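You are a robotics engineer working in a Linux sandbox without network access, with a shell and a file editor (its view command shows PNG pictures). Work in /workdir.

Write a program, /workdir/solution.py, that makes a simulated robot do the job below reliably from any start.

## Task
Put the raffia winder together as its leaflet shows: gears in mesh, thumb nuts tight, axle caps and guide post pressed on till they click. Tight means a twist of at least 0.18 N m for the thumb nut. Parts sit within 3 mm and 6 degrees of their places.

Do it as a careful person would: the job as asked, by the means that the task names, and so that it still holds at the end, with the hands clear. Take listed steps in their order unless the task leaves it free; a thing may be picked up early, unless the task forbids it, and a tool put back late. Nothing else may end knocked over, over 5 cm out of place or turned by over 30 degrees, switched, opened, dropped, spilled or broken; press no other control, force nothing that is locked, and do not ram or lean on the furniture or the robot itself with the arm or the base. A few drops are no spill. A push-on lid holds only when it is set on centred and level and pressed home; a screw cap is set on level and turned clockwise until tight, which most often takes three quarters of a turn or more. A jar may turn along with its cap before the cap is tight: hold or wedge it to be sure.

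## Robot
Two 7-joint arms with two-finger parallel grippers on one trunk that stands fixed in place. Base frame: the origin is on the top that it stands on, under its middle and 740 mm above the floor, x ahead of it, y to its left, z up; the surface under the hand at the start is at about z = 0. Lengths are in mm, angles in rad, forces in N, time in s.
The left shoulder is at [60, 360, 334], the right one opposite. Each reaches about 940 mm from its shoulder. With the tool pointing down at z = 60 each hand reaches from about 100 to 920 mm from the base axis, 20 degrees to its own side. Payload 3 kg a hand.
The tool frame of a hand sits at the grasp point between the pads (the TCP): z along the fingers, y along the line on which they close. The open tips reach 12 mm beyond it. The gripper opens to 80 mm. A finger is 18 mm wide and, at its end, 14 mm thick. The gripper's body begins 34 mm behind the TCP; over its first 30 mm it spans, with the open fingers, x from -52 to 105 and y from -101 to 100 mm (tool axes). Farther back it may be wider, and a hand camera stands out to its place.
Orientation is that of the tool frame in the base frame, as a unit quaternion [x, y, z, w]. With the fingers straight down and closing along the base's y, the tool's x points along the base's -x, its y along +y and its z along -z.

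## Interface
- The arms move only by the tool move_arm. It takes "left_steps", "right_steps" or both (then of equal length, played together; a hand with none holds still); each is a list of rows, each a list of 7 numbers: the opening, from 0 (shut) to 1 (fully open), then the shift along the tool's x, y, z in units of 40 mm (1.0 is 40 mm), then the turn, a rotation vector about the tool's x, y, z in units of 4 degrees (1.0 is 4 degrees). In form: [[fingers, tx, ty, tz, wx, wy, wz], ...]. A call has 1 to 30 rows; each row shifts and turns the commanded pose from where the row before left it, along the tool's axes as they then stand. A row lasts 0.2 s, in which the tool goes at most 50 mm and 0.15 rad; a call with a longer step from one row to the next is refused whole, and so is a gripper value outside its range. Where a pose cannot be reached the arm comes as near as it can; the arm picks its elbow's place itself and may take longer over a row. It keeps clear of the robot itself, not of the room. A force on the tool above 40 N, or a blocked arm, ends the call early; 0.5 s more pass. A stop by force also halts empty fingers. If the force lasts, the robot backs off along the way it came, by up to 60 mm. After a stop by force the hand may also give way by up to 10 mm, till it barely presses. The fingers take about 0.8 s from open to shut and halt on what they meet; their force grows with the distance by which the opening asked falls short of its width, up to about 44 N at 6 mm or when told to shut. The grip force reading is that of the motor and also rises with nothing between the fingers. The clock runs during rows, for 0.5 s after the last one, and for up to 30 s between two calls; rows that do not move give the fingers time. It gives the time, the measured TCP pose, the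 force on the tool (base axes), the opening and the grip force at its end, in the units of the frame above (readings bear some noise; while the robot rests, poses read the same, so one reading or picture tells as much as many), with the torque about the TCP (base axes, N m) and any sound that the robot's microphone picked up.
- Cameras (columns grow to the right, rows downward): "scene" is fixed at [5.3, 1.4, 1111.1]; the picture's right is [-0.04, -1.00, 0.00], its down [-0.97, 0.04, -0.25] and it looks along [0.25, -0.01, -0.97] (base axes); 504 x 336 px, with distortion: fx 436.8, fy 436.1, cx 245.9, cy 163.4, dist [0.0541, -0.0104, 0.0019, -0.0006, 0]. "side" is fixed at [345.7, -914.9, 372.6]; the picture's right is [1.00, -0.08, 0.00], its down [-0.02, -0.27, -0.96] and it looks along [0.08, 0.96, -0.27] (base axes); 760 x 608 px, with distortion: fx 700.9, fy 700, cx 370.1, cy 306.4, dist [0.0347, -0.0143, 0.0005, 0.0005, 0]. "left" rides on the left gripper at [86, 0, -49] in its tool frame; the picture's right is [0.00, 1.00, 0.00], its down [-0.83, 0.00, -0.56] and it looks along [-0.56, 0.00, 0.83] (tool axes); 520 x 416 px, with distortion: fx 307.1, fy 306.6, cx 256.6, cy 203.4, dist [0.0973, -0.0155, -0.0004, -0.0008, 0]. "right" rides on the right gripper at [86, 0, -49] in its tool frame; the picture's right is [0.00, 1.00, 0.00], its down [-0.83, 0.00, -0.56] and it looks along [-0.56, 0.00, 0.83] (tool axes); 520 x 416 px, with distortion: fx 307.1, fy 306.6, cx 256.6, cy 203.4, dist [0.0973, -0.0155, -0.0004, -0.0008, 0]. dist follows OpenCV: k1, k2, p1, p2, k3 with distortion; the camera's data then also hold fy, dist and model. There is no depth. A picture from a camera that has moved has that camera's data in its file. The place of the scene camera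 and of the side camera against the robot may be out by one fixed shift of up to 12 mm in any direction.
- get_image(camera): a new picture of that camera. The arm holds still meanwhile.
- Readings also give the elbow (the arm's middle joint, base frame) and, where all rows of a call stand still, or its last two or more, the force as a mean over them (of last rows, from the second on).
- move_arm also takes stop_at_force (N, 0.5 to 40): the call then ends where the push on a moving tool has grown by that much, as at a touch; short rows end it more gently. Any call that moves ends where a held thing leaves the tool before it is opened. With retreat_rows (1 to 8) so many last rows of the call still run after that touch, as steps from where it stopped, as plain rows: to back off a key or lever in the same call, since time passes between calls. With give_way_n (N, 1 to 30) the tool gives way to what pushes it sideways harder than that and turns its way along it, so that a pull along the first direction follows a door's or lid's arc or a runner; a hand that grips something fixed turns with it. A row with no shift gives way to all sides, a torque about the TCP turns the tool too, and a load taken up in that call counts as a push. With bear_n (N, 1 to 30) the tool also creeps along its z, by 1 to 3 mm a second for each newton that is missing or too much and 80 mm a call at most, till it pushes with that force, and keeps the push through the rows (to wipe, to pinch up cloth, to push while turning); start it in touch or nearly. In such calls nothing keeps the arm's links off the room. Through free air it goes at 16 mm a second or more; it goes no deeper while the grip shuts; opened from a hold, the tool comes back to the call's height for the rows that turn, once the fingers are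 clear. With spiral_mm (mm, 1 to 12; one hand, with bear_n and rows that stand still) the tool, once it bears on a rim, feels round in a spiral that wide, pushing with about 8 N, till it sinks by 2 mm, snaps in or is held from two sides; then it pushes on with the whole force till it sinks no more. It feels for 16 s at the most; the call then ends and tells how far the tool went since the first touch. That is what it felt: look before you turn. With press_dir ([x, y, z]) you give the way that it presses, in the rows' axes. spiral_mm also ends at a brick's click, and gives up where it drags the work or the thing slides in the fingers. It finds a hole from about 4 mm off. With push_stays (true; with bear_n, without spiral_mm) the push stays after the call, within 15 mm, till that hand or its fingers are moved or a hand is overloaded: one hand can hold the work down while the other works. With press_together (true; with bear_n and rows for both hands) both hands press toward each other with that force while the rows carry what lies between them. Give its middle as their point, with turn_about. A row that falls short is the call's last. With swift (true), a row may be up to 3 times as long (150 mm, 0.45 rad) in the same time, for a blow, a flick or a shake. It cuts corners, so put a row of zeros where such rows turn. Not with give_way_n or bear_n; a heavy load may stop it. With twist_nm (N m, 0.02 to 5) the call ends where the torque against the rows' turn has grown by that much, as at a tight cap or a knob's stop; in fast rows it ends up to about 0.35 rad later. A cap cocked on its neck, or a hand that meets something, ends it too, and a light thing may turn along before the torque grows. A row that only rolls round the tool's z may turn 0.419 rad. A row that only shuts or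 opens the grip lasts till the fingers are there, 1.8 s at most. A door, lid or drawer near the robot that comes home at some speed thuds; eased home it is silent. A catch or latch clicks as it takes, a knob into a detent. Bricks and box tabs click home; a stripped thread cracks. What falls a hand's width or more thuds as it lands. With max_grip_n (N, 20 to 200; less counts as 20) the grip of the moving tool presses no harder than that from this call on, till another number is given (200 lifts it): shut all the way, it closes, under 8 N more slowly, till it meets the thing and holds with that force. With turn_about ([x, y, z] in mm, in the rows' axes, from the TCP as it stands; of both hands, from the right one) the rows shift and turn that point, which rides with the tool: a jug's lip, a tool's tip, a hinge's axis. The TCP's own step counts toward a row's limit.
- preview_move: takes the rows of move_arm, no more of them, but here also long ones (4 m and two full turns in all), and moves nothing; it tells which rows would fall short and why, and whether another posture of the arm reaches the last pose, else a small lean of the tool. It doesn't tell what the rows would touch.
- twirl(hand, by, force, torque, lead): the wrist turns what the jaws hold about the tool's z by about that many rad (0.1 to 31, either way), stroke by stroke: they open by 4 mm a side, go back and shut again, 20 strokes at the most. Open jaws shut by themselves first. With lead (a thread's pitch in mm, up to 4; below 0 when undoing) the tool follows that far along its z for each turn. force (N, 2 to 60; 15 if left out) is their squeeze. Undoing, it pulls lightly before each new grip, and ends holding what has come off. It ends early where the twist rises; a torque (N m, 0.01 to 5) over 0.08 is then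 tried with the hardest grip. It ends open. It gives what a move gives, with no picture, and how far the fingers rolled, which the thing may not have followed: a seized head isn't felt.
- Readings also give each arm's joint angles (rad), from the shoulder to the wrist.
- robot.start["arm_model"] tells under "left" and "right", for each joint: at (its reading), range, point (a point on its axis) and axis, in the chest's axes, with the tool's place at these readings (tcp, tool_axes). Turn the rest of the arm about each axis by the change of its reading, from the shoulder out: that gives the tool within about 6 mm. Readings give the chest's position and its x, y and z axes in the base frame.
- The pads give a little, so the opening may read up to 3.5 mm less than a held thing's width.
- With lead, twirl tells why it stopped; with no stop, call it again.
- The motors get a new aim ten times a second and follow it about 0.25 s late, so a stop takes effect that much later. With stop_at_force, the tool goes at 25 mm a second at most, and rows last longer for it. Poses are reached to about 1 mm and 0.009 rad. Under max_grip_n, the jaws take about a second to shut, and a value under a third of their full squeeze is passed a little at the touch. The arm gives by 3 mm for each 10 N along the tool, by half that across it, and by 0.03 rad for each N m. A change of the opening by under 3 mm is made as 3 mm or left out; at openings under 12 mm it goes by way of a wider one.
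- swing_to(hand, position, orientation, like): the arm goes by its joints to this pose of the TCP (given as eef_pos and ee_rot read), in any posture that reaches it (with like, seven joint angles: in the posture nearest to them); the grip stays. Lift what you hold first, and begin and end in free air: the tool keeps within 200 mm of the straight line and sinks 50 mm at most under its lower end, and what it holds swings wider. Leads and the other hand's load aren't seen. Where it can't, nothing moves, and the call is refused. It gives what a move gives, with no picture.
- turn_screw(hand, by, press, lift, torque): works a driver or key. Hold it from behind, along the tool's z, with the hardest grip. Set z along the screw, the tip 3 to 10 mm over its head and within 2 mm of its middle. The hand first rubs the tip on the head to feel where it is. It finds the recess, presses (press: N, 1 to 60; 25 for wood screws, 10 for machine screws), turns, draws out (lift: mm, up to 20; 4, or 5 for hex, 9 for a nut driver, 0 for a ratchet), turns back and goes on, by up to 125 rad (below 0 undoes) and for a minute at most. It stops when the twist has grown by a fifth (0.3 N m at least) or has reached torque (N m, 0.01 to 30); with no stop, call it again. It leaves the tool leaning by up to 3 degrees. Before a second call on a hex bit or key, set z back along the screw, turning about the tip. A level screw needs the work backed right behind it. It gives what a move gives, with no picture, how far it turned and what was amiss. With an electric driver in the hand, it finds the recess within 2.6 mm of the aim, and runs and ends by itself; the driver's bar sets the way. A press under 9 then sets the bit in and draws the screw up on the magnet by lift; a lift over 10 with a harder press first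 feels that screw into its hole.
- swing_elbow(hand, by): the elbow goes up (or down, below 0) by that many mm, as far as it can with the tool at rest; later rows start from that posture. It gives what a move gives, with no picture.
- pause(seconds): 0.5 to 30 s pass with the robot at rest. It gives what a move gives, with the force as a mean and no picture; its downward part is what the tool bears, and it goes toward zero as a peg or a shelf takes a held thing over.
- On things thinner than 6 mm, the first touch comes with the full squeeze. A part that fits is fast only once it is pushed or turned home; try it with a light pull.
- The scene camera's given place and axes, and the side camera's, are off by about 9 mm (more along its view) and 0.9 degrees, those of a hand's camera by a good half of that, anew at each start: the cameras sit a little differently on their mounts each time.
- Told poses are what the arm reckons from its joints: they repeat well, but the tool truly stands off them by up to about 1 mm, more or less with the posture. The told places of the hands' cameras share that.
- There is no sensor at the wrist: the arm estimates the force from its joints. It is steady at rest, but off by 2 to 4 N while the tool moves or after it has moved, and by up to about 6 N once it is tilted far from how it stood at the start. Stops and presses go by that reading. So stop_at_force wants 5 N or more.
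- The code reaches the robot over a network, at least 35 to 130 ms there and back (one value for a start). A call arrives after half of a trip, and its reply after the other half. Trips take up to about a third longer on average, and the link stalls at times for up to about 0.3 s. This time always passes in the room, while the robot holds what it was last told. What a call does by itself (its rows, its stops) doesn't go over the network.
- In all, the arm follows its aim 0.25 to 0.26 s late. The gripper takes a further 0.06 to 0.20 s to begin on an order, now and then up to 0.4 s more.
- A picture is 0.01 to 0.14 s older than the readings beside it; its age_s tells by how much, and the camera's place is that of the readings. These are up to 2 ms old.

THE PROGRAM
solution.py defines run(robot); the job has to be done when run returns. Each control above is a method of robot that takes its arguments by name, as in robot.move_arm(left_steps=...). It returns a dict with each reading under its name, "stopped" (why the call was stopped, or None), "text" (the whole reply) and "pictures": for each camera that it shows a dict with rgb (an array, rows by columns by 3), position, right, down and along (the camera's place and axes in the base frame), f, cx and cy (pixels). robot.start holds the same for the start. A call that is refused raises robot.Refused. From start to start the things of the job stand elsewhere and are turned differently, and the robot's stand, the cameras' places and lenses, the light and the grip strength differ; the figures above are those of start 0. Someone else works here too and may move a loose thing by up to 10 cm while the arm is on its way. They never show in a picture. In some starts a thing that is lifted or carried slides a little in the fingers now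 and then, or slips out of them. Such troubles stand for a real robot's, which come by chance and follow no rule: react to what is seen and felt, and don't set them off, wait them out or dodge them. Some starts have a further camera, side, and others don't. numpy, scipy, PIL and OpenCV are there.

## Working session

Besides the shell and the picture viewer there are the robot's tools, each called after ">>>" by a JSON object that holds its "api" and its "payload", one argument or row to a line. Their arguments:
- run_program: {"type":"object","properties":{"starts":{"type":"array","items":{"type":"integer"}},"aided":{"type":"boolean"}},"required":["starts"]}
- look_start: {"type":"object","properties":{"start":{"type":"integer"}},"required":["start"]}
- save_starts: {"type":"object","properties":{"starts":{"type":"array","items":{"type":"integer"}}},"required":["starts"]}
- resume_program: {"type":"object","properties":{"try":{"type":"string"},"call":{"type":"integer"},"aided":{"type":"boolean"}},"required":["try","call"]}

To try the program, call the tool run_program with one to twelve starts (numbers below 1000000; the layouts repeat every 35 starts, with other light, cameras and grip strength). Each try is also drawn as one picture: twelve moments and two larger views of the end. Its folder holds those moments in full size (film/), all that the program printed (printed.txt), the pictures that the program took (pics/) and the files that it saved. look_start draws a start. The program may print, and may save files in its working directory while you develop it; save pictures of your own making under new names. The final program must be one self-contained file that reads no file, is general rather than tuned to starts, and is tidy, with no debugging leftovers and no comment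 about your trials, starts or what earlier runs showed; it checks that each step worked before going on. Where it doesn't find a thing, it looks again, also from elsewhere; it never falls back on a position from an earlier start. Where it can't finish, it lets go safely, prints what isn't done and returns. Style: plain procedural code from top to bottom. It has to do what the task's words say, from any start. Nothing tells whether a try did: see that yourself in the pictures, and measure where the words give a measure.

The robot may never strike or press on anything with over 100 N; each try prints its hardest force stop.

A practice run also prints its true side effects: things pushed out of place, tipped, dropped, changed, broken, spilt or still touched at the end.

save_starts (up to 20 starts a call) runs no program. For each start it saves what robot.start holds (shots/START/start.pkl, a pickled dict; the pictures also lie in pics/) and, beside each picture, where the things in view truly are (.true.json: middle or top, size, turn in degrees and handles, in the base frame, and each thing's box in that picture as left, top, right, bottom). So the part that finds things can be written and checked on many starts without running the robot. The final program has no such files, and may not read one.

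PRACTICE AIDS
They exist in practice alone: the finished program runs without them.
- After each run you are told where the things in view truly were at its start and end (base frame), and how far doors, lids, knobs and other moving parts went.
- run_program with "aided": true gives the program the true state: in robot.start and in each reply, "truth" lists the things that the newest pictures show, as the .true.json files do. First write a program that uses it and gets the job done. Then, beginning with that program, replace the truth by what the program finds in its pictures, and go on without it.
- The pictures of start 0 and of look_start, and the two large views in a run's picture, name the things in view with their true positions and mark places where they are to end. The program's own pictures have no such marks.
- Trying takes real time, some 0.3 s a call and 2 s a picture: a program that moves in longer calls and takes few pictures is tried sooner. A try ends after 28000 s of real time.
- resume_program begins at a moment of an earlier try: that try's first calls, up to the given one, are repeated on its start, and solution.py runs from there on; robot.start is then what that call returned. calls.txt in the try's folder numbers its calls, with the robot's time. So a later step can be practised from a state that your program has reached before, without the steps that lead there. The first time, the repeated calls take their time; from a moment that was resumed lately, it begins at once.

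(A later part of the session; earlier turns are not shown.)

```bash
cd /workdir; cat src/c_detect.py src/d_motion.py
```

```text
# -------------------------------------------------------------------------------- the loose parts

def likeness(kind, tints):
    """How much each colour is that of the part, from 0 to 1."""
    saturation = np.hypot(tints[..., 0], tints[..., 1])
    if kind in GREYS:
        darkest, lightest = GREYS[kind]
        within = np.minimum(tints[..., 2] - darkest, lightest - tints[..., 2])
        return np.clip(3 - saturation / 0.12, 0, 1) * np.clip(0.5 + within / 0.2, 0, 1)
    hue, least = HUES[kind]
    off = np.abs(wrap(np.degrees(np.arctan2(tints[..., 1], tints[..., 0])) - hue))
    pale = np.clip(3.5 - saturation / 0.14, 0, 1) if kind == 'core' else 1
    return np.clip(2 * saturation / least - 1, 0, 1) * np.clip(2 - off / (12 + 1.2 / least), 0, 1) * pale


def colour_match(view, kind, pose, others):
    _, _, bottom, top, radius = solids(kind, -3.6)[0]
    points = np.vstack([ring(0, 0, top, radius - 1.8)[0], ring(0, 0, (bottom + top) / 2, radius)[0]])
    points = placed(pose, points[~behind_shape(kind, points, local(pose, view['camera'][0]))])
    points = points[in_sight(view, points, others)]
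    return likeness(kind, sample(view['tints'], project(view, points)[None])).mean() if len(points) else 0


def hints(view, kinds, levels=(0,), cell=1.25):
    """Places where the view shows a circle or a patch of colour that could be the top of a standing part."""
    eye, axes = view['camera']
    corners = mesh([-0.85, 0.85], [-0.68, 0.68], [1]) @ axes.T
    corners = eye + corners * eye[2] / np.maximum(-corners[:, 2:], 0.6)
    xs, ys = (np.arange(corners[:, i].min(), corners[:, i].max(), cell) for i in (0, 1))
    tones, known = flatten(view, view['tones'], xs, ys, 0)
    edges = grain(tones) * known[..., None]
    tints = flatten(view, view['tints'], xs, ys, 0)[0]
    found = []
    for kind, level in [(kind, level) for kind in kinds for level in levels]:
        _, _, _, top, radius = solids(kind, -2)[0]
        scale = eye[2] / (eye[2] - top - level)
        if not 1 < scale < 2.5:
            continue
        size = int((radius + 8) * scale / cell)
        dx, dy = np.mgrid[-size:size + 1, -size:size + 1] * cell / scale
        out, angle = np.hypot(dx, dy), np.arctan2(dx, dy)
        face = ((out < radius) & (out > 0.8 * radius - 3)).astype(np.float32)
        colour = (likeness(kind, tints) * known).astype(np.float32)
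        if 'teeth' in SHAPES[kind]:
            around = ((out > radius + 5) & (out < radius + 8)).astype(np.float32)
            response = cv2.filter2D(colour, -1, face / face.sum() - around / around.sum())
        else:
            radii = [radius] + [mark[3] for mark in SHAPES[kind].get('rings', []) if mark[2] == top]
            rims = sum(np.exp(-((out - r) * scale / cell) ** 2) for r in radii)
            response = sum(cv2.filter2D(edges[..., i], -1, rims / rims.sum() * wave(2 * angle))
                           for i, wave in enumerate((np.cos, np.sin)))
            response = response * np.minimum(0.3 + cv2.filter2D(colour, -1, face / face.sum()), 1)
        rows, columns = np.nonzero((response == cv2.dilate(response, np.ones((11, 11)))) & (response > 0.25))
        for i in np.argsort(-response[rows, columns])[:LOOSE[kind] + 5]:
            place = eye[:2] + (np.array([xs[rows[i]], ys[columns[i]]]) - eye[:2]) / scale
            found.append((kind, upright([*place, level])))
    return found


def yaw_trials(kind):
    if 'period' not in SHAPES[kind]:
        return [0]
    return np.arange(0, SHAPES[kind]['period'], 90 / SHAPES[kind].get('teeth', 12))


def examine(view, kind, pose, others, reach=4):
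    """A part's best pose near the given one, and how sure the view makes it, from 0 to about 0.8."""
    steps = np.linspace(-reach, reach, 7 if np.linalg.norm(view['camera'][0] - pose[0]) > 260 else 13)
    pose, _ = search_pose([view], kind, pose, mesh(steps, steps, [0]), yaw_trials(kind), others)
    pose, match = fit_pose([view], kind, pose, np.array([3, 3, 0.2, 0, 0, 5 * ('period' in SHAPES[kind])]), others)
    share = edges_in(view, kind, pose, others)[2]
    colour = colour_match(view, kind, pose, others)
    bonus = 0.1 + 1.2 / SHAPES[kind]['teeth'] if 'teeth' in SHAPES[kind] else 0
    return pose, (match + bonus) * min(1, 0.25 + 1.25 * colour) * min(1, share / 0.8)


def explained(thing, other):
    """Whether the other thing takes up this thing's room, hid its middle when it was seen, or was taken for it."""
    middle = placed(thing['pose'], [[0, 0, solids(thing['kind'])[0][3] - 1]])
    if other['kind'] in LOOSE and beside(other['kind'], other['pose'], middle)[0] < radius_of(thing['kind']) - 7 \
            and abs(other['pose'][0][2] - thing['pose'][0][2]) < 15:
        return True
    if other['kind'] == thing['kind']:
        middle += 60 * unit(middle - thing['eye'])
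    return other['kind'] != 'leaflet' and behind_shape(other['kind'], local(other['pose'], middle),
                                                       local(other['pose'], thing['eye']), 2)[0]


def merit(thing):
    """Ranks rival sightings: clear, large and near ones come first."""
    return thing['score'] + radius_of(thing['kind']) / 60 - np.linalg.norm(thing['eye'] - thing['pose'][0]) / 1500


def without_rivals(things):
    kept = []
    for thing in sorted(things, key=merit, reverse=True):
        if not any(explained(thing, other) for other in kept):
            kept.append(thing)
    return kept


def sightings(view, kinds, others, levels=(0,)):
    """The standing parts that a view may show, apart from the other things."""
    found = []
    for kind, pose in hints(view, kinds, levels):
        thing = dict(kind=kind, pose=pose, eye=view['camera'][0])
        if colour_match(view, kind, pose, others) > 0.25 and not any(explained(thing, other) for other in others):
            thing['pose'], thing['score'] = examine(view, kind, pose, others)
            found += [thing] * bool(thing['score'] > DOUBTFUL)
    return found


def fixtures(kit, leaflet):
    """The things that stand still: the kit's base and holders, the leaflet, and the robot's feet."""
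    things = [('base', kit), ('stand', compose(kit, upright(POST_STAND))), ('leaflet', leaflet),
              ('wall', compose(kit, upright(WALL))), ('mast', upright([0, 0, 0]))]
    things += [('rest', compose(kit, upright([GUARD_REST[0], y, 0]))) for y in (-75, 75)]
    things += [('pedestal', upright([*SHOULDER[hand][:2], 0], 0)) for hand in HANDS]
    return [dict(kind=kind, pose=pose) for kind, pose in things]



# ------------------------------------------------------------------------------- room for the arm

def other_hand(hand):
    return HANDS[1 - HANDS.index(hand)]


def tool_axes(yaw, tilt=0, roll=0):
    """The fingers point down; a positive tilt lifts the camera, and a roll lifts one finger."""
    return turn(z=yaw) @ turn(x=roll) @ turn(y=tilt) * [-1, 1, -1]


def to_polar(hand, tool):
    """Bearing and distance from the shoulder, height, and the tool's yaw from that bearing, tilt and roll."""
    out = tool[0] - SHOULDER[hand]
    bearing = np.degrees(np.arctan2(out[1], out[0]))
    yaw, roll, tilt = Rotation.from_matrix(tool[1] * [-1, 1, -1]).as_euler('ZXY', degrees=True)
    middle = WRIST_MIDDLE * SIDE[hand]
    return np.array([bearing, np.hypot(*out[:2]), tool[0][2], wrap(yaw - bearing - middle) + middle, tilt, roll])


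def from_polar(hand, polar):
    bearing, distance, height, yaw, tilt, roll = polar
    return SHOULDER[hand] * [1, 1, 0] + turn(z=bearing) @ [distance, 0, height], tool_axes(bearing + yaw, tilt, roll)


def forearm(hand, tool):
    """Points from the wrist to the raised elbow, and the wrist's distance from the shoulder."""
    flange = placed(tool, [0, 0, -207])
    wrist = flange + 88 * tool[1] @ unit(local((flange, tool[1]), SHOULDER[hand]) * [1, 1, 0])
    span, along = np.linalg.norm(wrist - SHOULDER[hand]), unit(wrist - SHOULDER[hand])
    foot = (327 ** 2 - 393 ** 2 + span ** 2) / (2 * span)
    elbow = SHOULDER[hand] + foot * along + np.sqrt(max(327 ** 2 - foot ** 2, 0)) * unit(UP - along * along[2])
    return np.vstack([flange, wrist + np.outer([0, 0.2, 0.4, 0.7, 1], elbow - wrist)]), span


def exertion(hand, tool):
    """How much a pose takes of the arm's reach outward and inward, and of the forearm's turn; 1 is all."""
    points, span = forearm(hand, tool)
    arm = turn(z=np.degrees(np.arctan2(*(points[1] - SHOULDER[hand])[1::-1])))
    (out, _, up), (ahead, aside, down) = (points[1] - points[-1]) @ arm, tool[1][:, 2] @ arm
    bend = np.arctan2(-down, ahead) - np.arctan2(-up, out) - 0.1
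    return np.array([span / SPANS[1], SPANS[0] / span, np.arctan2(abs(aside), np.sin(min(bend, 1.5))) / 1.15])


def strain(hand, tool):
    """How awkward a pose is for the arm; infinite where it is out of reach."""
    yaw = to_polar(hand, tool)[3]
    crowding = 230 / np.linalg.norm((tool[0] - SHOULDER[other_hand(hand)])[:2])
    hunch = 224 / np.linalg.norm((placed(tool, [0, 0, -125]) - SHOULDER[hand])[:2])
    limits = np.array([abs(yaw - WRIST_MIDDLE * SIDE[hand]) / WRIST_RANGE, crowding, hunch, *exertion(hand, tool)])
    return (yaw / 250) ** 2 + limits ** [8, 8, 40, 8, 16, 2] @ [1, 1, 4, 2, 3, 2] if limits.max() < 1 else np.inf


@functools.cache
def surface(kind):
    """Points spread over a thing, in its own frame."""
    if kind == 'wall':
        return mesh([0], range(-1000, 1001, 40), range(20, 701, 40))
    if kind == 'leaflet':
        front = np.outer(np.linspace(0, 306, 30), LEAFLET_SLOPE)
        profile = np.vstack([front, line(front[-1], [215, 0, 0], 10)[0]])
        return (profile[:, None] + mesh([0], np.linspace(-209, 209, 31), [2])).reshape(-1, 3)
    points = []
    for x, y, bottom, top, radius in solids(kind):
        step = max(8, radius / 2.5)
        points += [ring(x, y, z, radius, int(8 + radius / 2))[0] for z in np.arange(top, bottom, -1.5 * step)]
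        points += [ring(x, y, top, r, int(4 + r / 2))[0] for r in np.arange(radius - step, 0, -step)]
    points += [ring(*mark, 8)[0] for mark in SHAPES[kind].get('rings', [])]
    points += [[[0, y, top]] for y, (_, top) in PINS.items() if kind == 'base']
    for _, top, half_x, half_y in SHAPES[kind].get('blocks', []):
        points.append(mesh(*[np.linspace(-half, half, int(2 + half / 5)) for half in (half_x, half_y)], [top]))
    return np.vstack(points)


def cloud_of(things):
    """The points of all the things, and the number of the thing that each belongs to."""
    clouds = [placed(thing['pose'], surface(thing['kind'])) for thing in things]
    return np.vstack(clouds), np.repeat(np.arange(len(clouds)), [len(cloud) for cloud in clouds])


def box_gaps(points, boxes):
    """How far each point lies from the nearest of the boxes."""
    x, y, z = points.T[..., None]
    beyond = np.array([np.maximum(boxes[:, 0] - x, x - boxes[:, 1]), np.maximum(boxes[:, 2] - y, y - boxes[:, 3]),
                       np.maximum(z - boxes[:, 4], -200 - z)])
    return np.sqrt((np.maximum(beyond, 0) ** 2).sum(0).min(1))


def gaps(hand, tool, opening, cloud, below=1, load=None):
    """How far the arm and its load stay from each thing, and last from the table.

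    Whatever lies more than `below` under the fingertips and the load doesn't count.
    """
    points, owners = cloud
    fingers = FINGER_BOXES + np.array([0, 0, 1, 1, 0]) * opening / 2
    boxes = np.vstack([BODY_BOXES, fingers, fingers[:, [0, 1, 3, 2, 4]] * [1, 1, -1, -1, 1]])
    corners = placed(tool, np.stack([boxes[:, [i, j, 4]] for i in (0, 1) for j in (2, 3)], 1))[..., 2].min(1)
    carried = load and compose(tool, load['grip'])
    lowest = min(corners.min(), carried[0][2] if load else np.inf)
    near = (points[:, 2] > lowest - below) & (np.abs(points - placed(tool, [0, 0, -90])).max(1) < 190)
    found = box_gaps(local(tool, points[near]), boxes)
    if load:
        under = np.maximum(carried[0][2] - points[near, 2], 0)
        found = np.minimum(found, np.hypot(beside(load['kind'], carried, points[near]), under))
    result = np.full(owners[-1] + 2, 99.0)
    np.minimum.at(result, owners[near], found)
    high = (points[:, 2] > 110) & (np.abs(points[:, :2] - SHOULDER[hand][:2]).max(1) > 80)
    np.minimum.at(result, owners[high], cdist(points[high], forearm(hand, tool)[0]).min(1) - 68)
    result[-1] = corners[:len(BODY_BOXES)].min()
    return result


def pose_cost(hand, tool, opening, cloud):
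    """How awkward and how cramped a pose is; infinite where it won't do."""
    cost = strain(hand, tool)
    if cost == np.inf:
        return cost
    room = gaps(hand, tool, opening, cloud)
    return cost + (30 / room ** 2).sum() if room.min() > 0.5 else np.inf


def leg_between(hand, first, last):
    """Closely spaced poses on an arc round the shoulder."""
    bearing, outward, rise, yaw, tilt, roll = last - first
    length = np.linalg.norm([np.radians(bearing) * max(first[1], last[1]), outward, rise])
    count = int(np.ceil(max(length / 23, np.linalg.norm([bearing + yaw, tilt, roll]) / 4) - 0.02))
    return [from_polar(hand, first + (last - first) * (i + 1) / count) for i in range(count)]


def routes(hand, start, goal, opening, cloud, load):
    """Clear ways from one pose up, across and down to another, the lowest first.

    The way up and down is plumb or leans with the tool. The way across may keep nearer to the shoulder,
    and on the nearest such way, which passes the mast, the tool hangs straight.
    """
    floor = 65 + max(TIPS + 5, start[0][2] - placed(start, load['grip'][0])[2] if load else 0)
    heights = sorted({max(height, floor, start[0][2], goal[0][2]) for height in (0, 130, 170, 210, 260, 320, 400)})
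    for margin, lean, height, near in itertools.product((15, 4, 2), (0, 0.7), heights, (None, 430, 340, 260)):
        ways = [(end, (1 - lean) * UP - lean * end[1][:, 2]) for end in (start, goal)]
        ends = [to_polar(hand, shifted(end, way * (height - end[0][2]) / way[2])) for end, way in ways]
        detour = [np.array([end[0], near, height, *end[3:] * (near > 300)]) for end in ends if near]
        corners = [to_polar(hand, start), ends[0], *detour, ends[1], to_polar(hand, goal)]
        legs = [leg_between(hand, a, b) for a, b in zip(corners, corners[1:])]
        checks = [(pose, 2) for pose in legs[0] + legs[-1]] + [(pose, margin) for leg in legs[1:-1] for pose in leg]
        if all((exertion(hand, pose) < [1.01, 1.03, 1.1]).all() for pose, _ in checks) and all(
                gaps(hand, pose, opening, cloud, room, load).min() > room for pose, room in checks):
            yield [pose for leg in legs for pose in leg[::-2][::-1] + leg[-1:]] + [goal]


# ----------------------------------------------------------------------------------------- moving

def call(control, **arguments):
    """Calls one of the robot's controls and keeps the readings."""
    reply = getattr(state['robot'], control)(**arguments)
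    state['reading'] = {**state['reading'], **reply}
    state['clicked'] |= any(sound in str(reply.get('heard')) for sound in ('snap', 'click'))
    return reply


def tool_pose(hand):
    reading = state['reading']
    return np.array(reading[hand + '_eef_pos'], float), Rotation.from_quat(reading[hand + '_ee_rot']).as_matrix()


def grip_width(hand):
    return state['reading'][hand + '_grip_width']


def all_things(*without):
    return [thing for thing in state['fixed'] + state['fitted'] + state['loose']
            if not any(thing is other for other in without)]


def rows_along(hand, poses, step):
    """The rows that lead from the tool's pose through the poses, at most `step` long each."""
    rows, start = [], tool_pose(hand)
    for end in poses:
        shift, spin = end[0] - start[0], turn_vector(start[1].T @ end[1])
        count = int(max(np.linalg.norm(shift), np.linalg.norm(spin) / 0.175) / step) + 1
        for i in range(count):
            axes = start[1] @ turn(*spin * i / count)
            rows.append([state['opening'][hand] / 80, *(shift @ axes / count / 40), *(spin / count / 4)])
        start = end
    return np.array(rows).tolist()


def move(hand, poses, step=48, rest=0, **options):
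    """Moves the tool through the poses and rests for some rows; gives the last reply."""
    rows = rows_along(hand, poses, step) + [[state['opening'][hand] / 80, 0, 0, 0, 0, 0, 0]] * rest
    for first in range(0, len(rows), 30):
        reply = call('move_arm', **{hand + '_steps': rows[first:first + 30]}, **options)
        if reply['stopped']:
            break
    load = state['load'][hand]
    if load and grip_width(hand) < SHAPES[load['kind']]['hold'][0] / 2:
        state['load'][hand] = None
        state['last seen'][load['kind']] = tool_pose(hand)[0] * [1, 1, 0]
        raise Slip(f'the {load["kind"]} slipped from the fingers')
    return reply


def set_opening(hand, opening, **options):
    state['opening'][hand] = opening
    move(hand, [], rest=1, **options)


def travel(hand, goal, opening=None):
    """Takes the tool to a pose in free air by a clear way; tells whether it got there."""
    width = max(grip_width(hand), opening or 0)
    ways = routes(hand, tool_pose(hand), goal, width, cloud_of(all_things()), state['load'][hand])
    for poses in itertools.islice(ways, 4):
        outline_rows = rows_along(hand, poses[::-1 - len(poses) // 26][::-1], 1000)
        if 'every row is in reach' in call('preview_move', **{hand + '_steps': outline_rows})['text']:
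            state['opening'][hand] = state['opening'][hand] if opening is None else opening
            state['parked'][hand] = False
            if move(hand, poses, rest=1)['stopped']:
                raise Trouble(f'the {hand} arm was stopped on its way')
            if np.linalg.norm(forearm(hand, goal)[0][-1] - state['reading'][hand + '_elbow']) > 90:
                call('swing_elbow', hand=hand, by=300)
            return np.linalg.norm(tool_pose(hand)[0] - goal[0]) < 5
    return False


def settle(hand, goal):
    """Takes out what is left between the tool's pose and the goal."""
    for _ in range(2):
        position, axes = tool_pose(hand)
        if np.linalg.norm((goal[0] - position)[:2]) > 0.8 or np.linalg.norm(turn_vector(axes.T @ goal[1])) > 0.4:
            move(hand, [goal], step=15, rest=1)


def park(hand):
    """Takes an arm out of the other one's way."""
    for bearing in (55, 35, 15, -5, -25):
        for distance, height in ((400, 330), (340, 420)):
            goal = from_polar(hand, [SIDE[hand] * bearing, distance, height, 0, 0, 0])
            if not state['parked'][hand] and gaps(hand, goal, 80, cloud_of(all_things())).min() > 45:
                state['parked'][hand] = travel(hand, goal)


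def look(hand):
    """A new view from a hand's camera."""
    view = make_view(call('get_image', camera=hand)['pictures'][hand], opening=grip_width(hand))
    view.update(hand=hand, tool=compose(view['told'], inverse(state['mount'][hand])))
    return corrected(view, state['fix'][hand])


def viewpoint(target, distance, yaw, tilt=0):
    """The tool pose from which the hand's camera has the target in the middle of its picture."""
    axes = tool_axes(yaw, tilt)
    return target - axes @ (CAMERA_PLACE + distance * CAMERA_LOOK), axes


def look_from(hand, poses):
    """A view from the first of the poses that the hand gets to, or None."""
    cloud = cloud_of(all_things())
    for pose in poses:
        if strain(hand, pose) < np.inf and gaps(hand, pose, 80, cloud, 15).min() > 15:
            park(other_hand(hand))
            if travel(hand, pose):
                return look(hand)
    return None
```

```bash
cd /workdir; cat src/e_map.py src/f_parts.py
```

```text
# ------------------------------------------------------------------------ keeping track of things

def loose(kind):
    """The loose parts of a kind that are known, the surest first and no more than there can be."""
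    fitted = sum(part['kind'] == kind for part in state['fitted'])
    parts = sorted((part for part in state['loose'] if part['kind'] == kind), key=lambda part: -part['score'])
    return parts[:LOOSE.get(kind, 1) - fitted]


def missing(kind):
    held = [load for load in state['load'].values() if load]
    return LOOSE.get(kind, 1) - len(loose(kind)) - sum(part['kind'] == kind for part in state['fitted'] + held)


def forget(part):
    for name in ('loose', 'fitted'):
        state[name] = [other for other in state[name] if other is not part]
    state['last seen'][part['kind']] = part['pose'][0] * [1, 1, 0]


def on_free_table(place):
    """Whether a place lies in the kit's part of the table, and not under the base, the guard or the stand."""
    x, y, _ = local(state['kit']['right'], place)
    return -400 < x < WALL[0] and abs(y) < 580 and all(
        beside(thing['kind'], thing['pose'], place) for thing in all_things() if thing['kind'] in ('base', 'guard', 'stand'))


def take_in(view):
    """Brings the list of loose parts up to date with a view."""
    eye = view['camera'][0]
    for part in [part for part in state['loose'] if part['kind'] in LOOSE]:
        others = all_things(part)
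        if edges_in(view, part['kind'], part['pose'], others)[2] > 0.8:
            pose, score = examine(view, part['kind'], part['pose'], others)
            nearer = np.linalg.norm(eye - pose[0]) < max(230, np.linalg.norm(part['eye'] - pose[0]))
            still_there = part['score'] > SURE and np.linalg.norm(pose[0] - part['pose'][0]) < 2
            if nearer and score < DOUBTFUL - 0.15 * still_there:
                forget(part)
            elif nearer or score > part['score']:
                part.update(pose=pose, score=max(score, part['score']), eye=eye)
    parts = [part for part in state['loose'] if part['kind'] in LOOSE]
    for thing in sightings(view, [kind for kind in LOOSE if loose(kind) or missing(kind)], all_things(*parts)):
        if on_free_table(thing['pose'][0]) and not any(
                part['kind'] == thing['kind'] and explained(thing, part) for part in parts):
            parts.append(thing)
    state['loose'] = [part for part in state['loose'] if part['kind'] not in LOOSE] + without_rivals(parts)
    state['loose'] = [part for part in state['loose']
                      if part['score'] > SURE + 0.1 or any(part is other for other in loose(part['kind']))]


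def view_of(target, distance, yaws=(0, 40, -40, 80, -80)):
    """A view of a place on the table, by whichever hand gets there."""
    for hand in sorted(HANDS, key=lambda hand: np.linalg.norm(target - SHOULDER[hand])):
        bearing = to_polar(hand, upright(target))[0]
        view = look_from(hand, [viewpoint(target, distance, bearing + yaw, tilt)
                                for yaw in yaws for tilt in (28, 42, 12, 55)])
        if view:
            return view
    return None


def search_for(kinds):
    """Looks closely at doubtful parts, round where missing ones were last seen, and then all over the table."""
    last = [state['last seen'][kind] for kind in kinds if missing(kind) and kind in state['last seen']]
    grid = placed(state['kit']['right'], mesh([-260, -30, 220], [-420, -210, 0, 210, 420], [0]))
    places = last + sorted(grid, key=lambda place: np.linalg.norm(place - last[0]) if last else place[1])
    looked_at = []
    while True:
        doubtful = [part for kind in kinds for part in loose(kind)
                    if part['score'] < SURE and all(part is not other for other in looked_at)]
        if doubtful:
            looked_at.append(doubtful[0])
            view = view_of(doubtful[0]['pose'][0], 200)
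        elif places and any(missing(kind) for kind in kinds):
            view = view_of(places.pop(0), 300)
        else:
            return
        if view:
            take_in(view)


def set_kit(kit, leaflet):
    state['kit'] = dict.fromkeys(HANDS, kit)
    state['fixed'] = fixtures(kit, leaflet)
    state['loose'] = [dict(kind=kind, pose=compose(kit, upright(place)), score=1)
                      for kind, place in (('guard', GUARD_REST), ('post', POST_STAND))]


def survey():
    """Finds the base and the leaflet, calibrates the hand cameras and lists the loose parts."""
    kit, _ = find_base([make_view(state['robot'].start['pictures']['scene'])], [380, 0], 400, range(-88, 90, 4))
    set_kit(kit, compose(kit, upright([150, 0, 0])))
    places = placed(kit, [[170, 340, 0], [-150, 370, 0], [-130, 130, 0], [-130, -130, 0], [-150, -370, 0], [170, -340, 0]])
    views = [view for view in (view_of(place, 390) for place in places) if view]
    kit, match = find_base(views, kit[0], 60, yaw_of(kit[1]) + np.arange(-6, 7))
    if match < 0.4:
        raise Trouble('the base is not to be seen')
    set_kit(kit, find_leaflet(views, kit))
    kits = {}
    for hand in HANDS[::-1]:
        state['fix'][hand], kits[hand], close = calibrate_hand(hand, kit)
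        views += close
    views = [corrected(view, state['fix'][view['hand']]) for view in views]
    set_kit(kits['right'], find_leaflet(views, kits['right']))
    state['kit'] = kits
    for view in views:
        take_in(view)
    search_for(list(LOOSE))


def calibrate_hand(hand, kit):
    """Looks at the base from several sides; gives the camera's fix, the kit's pose and the views."""
    views = []
    for yaw, along in ((-90, 0), (-45, -40), (0, -110), (0, 110), (45, 40), (90, 0)):
        poses = [viewpoint(placed(kit, [0, y, 30]), distance, yaw_of(kit[1]) + yaw, tilt)
                 for y in (along, along + 70 * SIDE[hand], along - 70 * SIDE[hand])
                 for distance, tilt in ((235, 0), (260, 12))]
        views.append(look_from(hand, poses))
    views = [view for view in views if view]
    fix, kit, match = calibrate(views, kit) if len(views) >= 3 else (None, None, 0)
    if match < 0.4:
        raise Trouble(f'the {hand} camera does not make out the base')
    return fix, kit, views


# ------------------------------------------------------------------------------- handling one part

def opening_for(kind):
    return 80 if kind == 'guard' else min(SHAPES[kind]['hold'][0] + 12, 80)


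def grips_of(part, tilts):
    """Tool poses from which a part can be gripped, each with a cost."""
    height = SHAPES[part['kind']]['hold'][1]
    if part['kind'] == 'guard':
        depths = [(5, 0), (2.5, 0), (2.5, 4), (0, 4)] if part['pose'][0][2] > 10 else [(-1, 0)]
        for (depth, roll), (along, yaw, off) in itertools.product(depths, mesh(range(-42, 43, 7), (90, -90), (0, 8, 15))):
            tool = [-off, along, TIPS - depth - (22 + off / 2) * np.sin(np.radians(roll))], turn(y=-roll) @ tool_axes(yaw)
            yield compose(part['pose'], tool), (along / 40) ** 2 + roll / 4 + off / 15 + (5 - depth) ** 2 / 6
        return
    for (tilt, off), yaw in itertools.product([(tilt, 0) for tilt in tilts] + [(0, -4), (0, 4), (tilts[-1], 4)], range(0, 360, 15)):
        axes, middle = tool_axes(yaw, tilt), np.array([off - 5 * np.sin(np.radians(tilt)), 0, 8])
        lowest = min(axes[2] @ ([x, 0, TIPS] - middle) for x in (-9, 9))
        yield (part['pose'][0] + (height - lowest) * UP - axes @ middle, axes), (tilt / 22) ** 2 + abs(off) / 4


def grip_between(tool, part):
    """The part's pose in the tool's frame once the fingers have centred it."""
    position, axes = compose(inverse(tool), part['pose'])
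    return position * [1, 0, 1], axes


def backed_off(tool, distance=60):
    return shifted(tool, distance * unit(UP - tool[1][:, 2]))


def tool_at(seat, grip, lowest=0):
    """The tool's pose for a part on its seat, or above that if the tool may go no lower."""
    tool = compose(seat, inverse(grip))
    return shifted(tool, UP * max(0, lowest - tool[0][2]))


def hover(seat, grip, job):
    """The tool's pose for a part that hangs above its seat, clear of the pin."""
    return compose(shifted(seat, UP * (job['tip'] + 14 - seat[0][2])), inverse(grip))


def seat_options(hand, kind, grip, job, cloud, known):
    """The job's seats that this grip reaches, with their costs, the cheapest first."""
    options = []
    for seat in job['seats']:
        tool = tool_at(seat, grip, job['lowest'])
        key = hand, *np.round(tool[0]), *np.round(tool[1].flat, 2)
        if key not in known:
            above = hover(seat, grip, job)
            target, eye = local(state['kit'][hand], placed(above, [[0, 0, 0], CAMERA_PLACE]))
            known[key] = pose_cost(hand, tool, opening_for(kind) - 4, cloud) + strain(hand, above) / 4
            known[key] += 2 * behind_shape('base', target[None], eye, 8)[0]
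            known[key] += sum(pose_cost(hand, (tool[0], turn(z=swing) @ tool[1]), opening_for(kind), cloud) / 4
                              for swing in job.get('swing', ()))
        options.append((known[key], seat))
    return sorted((option for option in options if option[0] < np.inf), key=lambda option: option[0])


def grip_options(part, tilts, without=()):
    """The hands and tool poses that can take a part, with their costs, the cheapest first."""
    cloud, options = cloud_of(all_things(*without)), []
    for tool, cost in grips_of(part, tilts):
        for hand in HANDS:
            tried = any(hand == other and np.linalg.norm(pose[0] - tool[0]) < 12
                        and np.linalg.norm(turn_vector(pose[1].T @ tool[1])) < 7 for other, pose in state['no good'])
            if not tried and strain(hand, backed_off(tool)) < np.inf:
                options.append((cost + pose_cost(hand, tool, opening_for(part['kind']), cloud), hand, tool))
    return sorted((option for option in options if option[0] < np.inf), key=lambda option: option[0])


def direct_plan(part, job, without=()):
    """The cost, hand and tool pose of the best grip that takes a part straight to its seat."""
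    cloud, known, best = cloud_of(all_things(part, *without)), {}, (np.inf, None, None)
    for cost, hand, tool in grip_options(part, job['tilts'], without):
        cost += 0.4 * state['parked'][hand]
        if cost < best[0]:
            seats = seat_options(hand, part['kind'], grip_between(tool, part), job, cloud, known)
            if seats and cost + seats[0][0] < best[0]:
                best = cost + seats[0][0], hand, tool
    return best


def pick_up(part, hand, tool):
    """Looks at a part from nearby, grips it and lifts it; tells whether it is in the hand."""
    kind, before = part['kind'], part['pose']
    park(other_hand(hand))
    if not travel(hand, backed_off(tool), opening_for(kind)):
        state['no good'].append((hand, tool))
        return False
    view = look(hand)
    take_in(view)
    if kind not in LOOSE:
        part['pose'], match = fit_pose([view], kind, before, np.array([2, 2, 0.2, 0, 0, 1]), all_things(part))
    tool = shifted(tool, part['pose'][0] - before[0])
    if all(other is not part for other in state['loose']) or pose_cost(
            hand, tool, opening_for(kind), cloud_of(all_things())) == np.inf:
        return False
    touched = move(hand, [backed_off(tool, 40), tool], step=5, rest=1, stop_at_force=10)['stopped']
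    if np.linalg.norm(tool_pose(hand)[0] - tool[0]) < (2.5 if touched else 5):
        set_opening(hand, 0, max_grip_n=20 if kind in SOFT else 200)
        if -5 < grip_width(hand) - SHAPES[kind]['hold'][0] < 2:
            forget(part)
            state['load'][hand] = dict(kind=kind, grip=grip_between(tool_pose(hand), part))
        else:
            set_opening(hand, opening_for(kind))
    move(hand, [backed_off(tool)], step=20)
    return bool(state['load'][hand])


def check_grip(hand, view):
    """Looks how the held part sits, and whether it has slid or swung in the fingers; gives its outline's match."""
    load, tool = state['load'][hand], view['tool']
    kind, frame = load['kind'], turn(z=to_polar(hand, tool)[[0, 3]].sum())
    yaws = np.arange(-12, 12.1, 1.5) if 'teeth' in SHAPES[kind] else [0]
    along, spin = 3 if kind == 'guard' else 0.8, 3 * ('period' in SHAPES[kind])
    shifts = mesh(np.linspace(-along, along, 9), [0], [0]) @ frame.T
    pose, _ = search_pose([view], kind, compose(tool, load['grip']), shifts, yaws)
    kept = fit_pose([view], kind, pose, np.array([along, 0.1, 0.3, 0, 0.1, spin]), frame=frame)
    swings = [compose((np.array([0, 0, 6]), turn(y=swing)), shifted(compose(inverse(tool), pose), [0, 0, -6]))
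              for swing in np.arange(-10, 10.1, 2)]
    shifts = mesh(range(-3, 4), [0], np.arange(-9, 1.1, 0.5)) @ frame.T
    slid = max((search_pose([view], kind, compose(tool, grip), shifts) for grip in swings), key=lambda found: found[1])
    slid = fit_pose([view], kind, slid[0], np.array([1, 0.1, 1, 0.5, 2, spin]), frame=frame)
    pose, match = slid if slid[1] > kept[1] + 0.12 else kept
    if match > 0.25:
        load['grip'] = compose(inverse(tool), pose)
    return match


def let_go(hand):
    """Opens the fingers; gives the part as it is left."""
    load = state['load'][hand]
    part = dict(kind=load['kind'], pose=compose(tool_pose(hand), load['grip']), score=1, eye=tool_pose(hand)[0])
    state['load'][hand] = None
    set_opening(hand, opening_for(part['kind']) - 4)
    return part


def rise(hand, clear_of):
    """Lifts the fingers well above the given height."""
    tool = tool_pose(hand)
    move(hand, [shifted(tool, UP * max(45, clear_of + 30 - tool[0][2]))], step=20, rest=1)


def spot_job(kind, spot, cloud):
    """The job of standing a part on a place of the table, turned any way that leaves room round it."""
    seats = [upright(spot, yaw) for yaw in range(0, 360, 15)]
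    return dict(seats=[seat for seat in seats if beside(kind, seat, cloud[0]).min() > 20], lowest=0, tip=16)


def best_spot(part, hand, grip, toward, cost_after):
    """The cost and the job of standing a part on the free place that best suits what is to come."""
    kind, cloud = part['kind'], cloud_of(all_things(part))
    spots = mesh(range(120, 561, 20), range(-500, 501, 20), [0])
    room = cdist(spots[:, :2], cloud[0][:, :2]).min(1) + 1
    detour = cdist(spots, [part['pose'][0], toward]).sum(1) / 250
    options = []
    for i in np.argsort(detour + (70 / room) ** 2):
        if len(options) < 12 and room[i] > 40 and on_free_table(spots[i]) and all(
                np.linalg.norm(spots[i] - job['seats'][0][0]) > 55 for _, job in options):
            job = spot_job(kind, spots[i], cloud)
            for cost, seat in seat_options(hand, kind, grip, job, cloud, {})[:1]:
                options.append((detour[i] / 2 + cost + cost_after(dict(part, pose=seat)), job))
    return min(options, key=lambda option: option[0], default=(np.inf, None))


def set_down(hand, job):
    """Stands the held part on a free place of the table."""
    load = state['load'][hand]
    for _, seat in seat_options(hand, load['kind'], load['grip'], job, cloud_of(all_things()), {})[:4]:
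        if travel(hand, hover(seat, load['grip'], job)):
            check_grip(hand, look(hand))
            move(hand, [shifted(tool_at(seat, load['grip']), -2 * UP)], step=4, stop_at_force=7)
            part = let_go(hand)
            rise(hand, height_of(load['kind']))
            state['loose'].append(dict(part, pose=upright(part['pose'][0] * [1, 1, 0], yaw_of(part['pose'][1]))))
            return
    raise Trouble(f'the {load["kind"]} cannot be set down')


def aside_plan(part, toward, cost_after):
    """The cost, hand, tool pose and job of the best way to stand a part elsewhere on the table."""
    options, best = grip_options(part, ALL_TILTS), (np.inf, None, None, None)
    for hand in HANDS:
        for cost, _, tool in [option for option in options if option[1] == hand][:1]:
            if cost + 3 < best[0]:
                spot_cost, job = best_spot(part, hand, grip_between(tool, part), toward, cost_after)
                best = min(best, (cost + spot_cost, hand, tool, job), key=lambda plan: plan[0])
    return best


def clear_away(part, place):
    """The plan that takes a part well away from a place."""
    return aside_plan(part, part['pose'][0], lambda moved: (90 / (beside(moved['kind'], moved['pose'], place) + 1)) ** 4)


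def next_move(kind, job):
    """The part to pick up next for a job, the hand, its pose, and the job of setting it down on the way, if any.

    A part that no grip takes straight to its seat goes by way of the table; one that is hemmed in is freed first.
    """
    plans = [(*direct_plan(part, job), None, part) for part in loose(kind)]
    for part in loose(kind):
        if min(plan[0] for plan in plans) > GOOD_PLAN:
            plans.append((*aside_plan(part, job['seats'][0][0], lambda moved: direct_plan(moved, job, [part])[0]), part))
    for part in loose(kind):
        for other in state['loose']:
            if min(plan[0] for plan in plans) > 2 * GOOD_PLAN and other is not part and other['kind'] != 'post' and \
                    beside(other['kind'], other['pose'], part['pose'][0]) < 110:
                for freed, _, _ in grip_options(part, ALL_TILTS, [other])[:1]:
                    cost, *plan = clear_away(other, part['pose'][0])
                    plans.append((cost + freed + 3, *plan, other))
    cost, hand, tool, aside, part = min(plans, key=lambda plan: plan[0])
    if cost == np.inf:
        raise Trouble(f'the {kind} cannot be gripped')
    return part, hand, tool, aside


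def fetch(kind, job):
    """Gets a part into a hand, in a grip that suits its seat; gives the hand."""
    for _ in range(24):
        if not loose(kind):
            search_for([kind])
        if not loose(kind):
            raise Trouble(f'no {kind} is to be seen')
        part, hand, tool, aside = next_move(kind, job)
        if pick_up(part, hand, tool):
            if not aside:
                return hand
            set_down(hand, aside)
    raise Trouble(f'the {kind} does not stay in the fingers')
```

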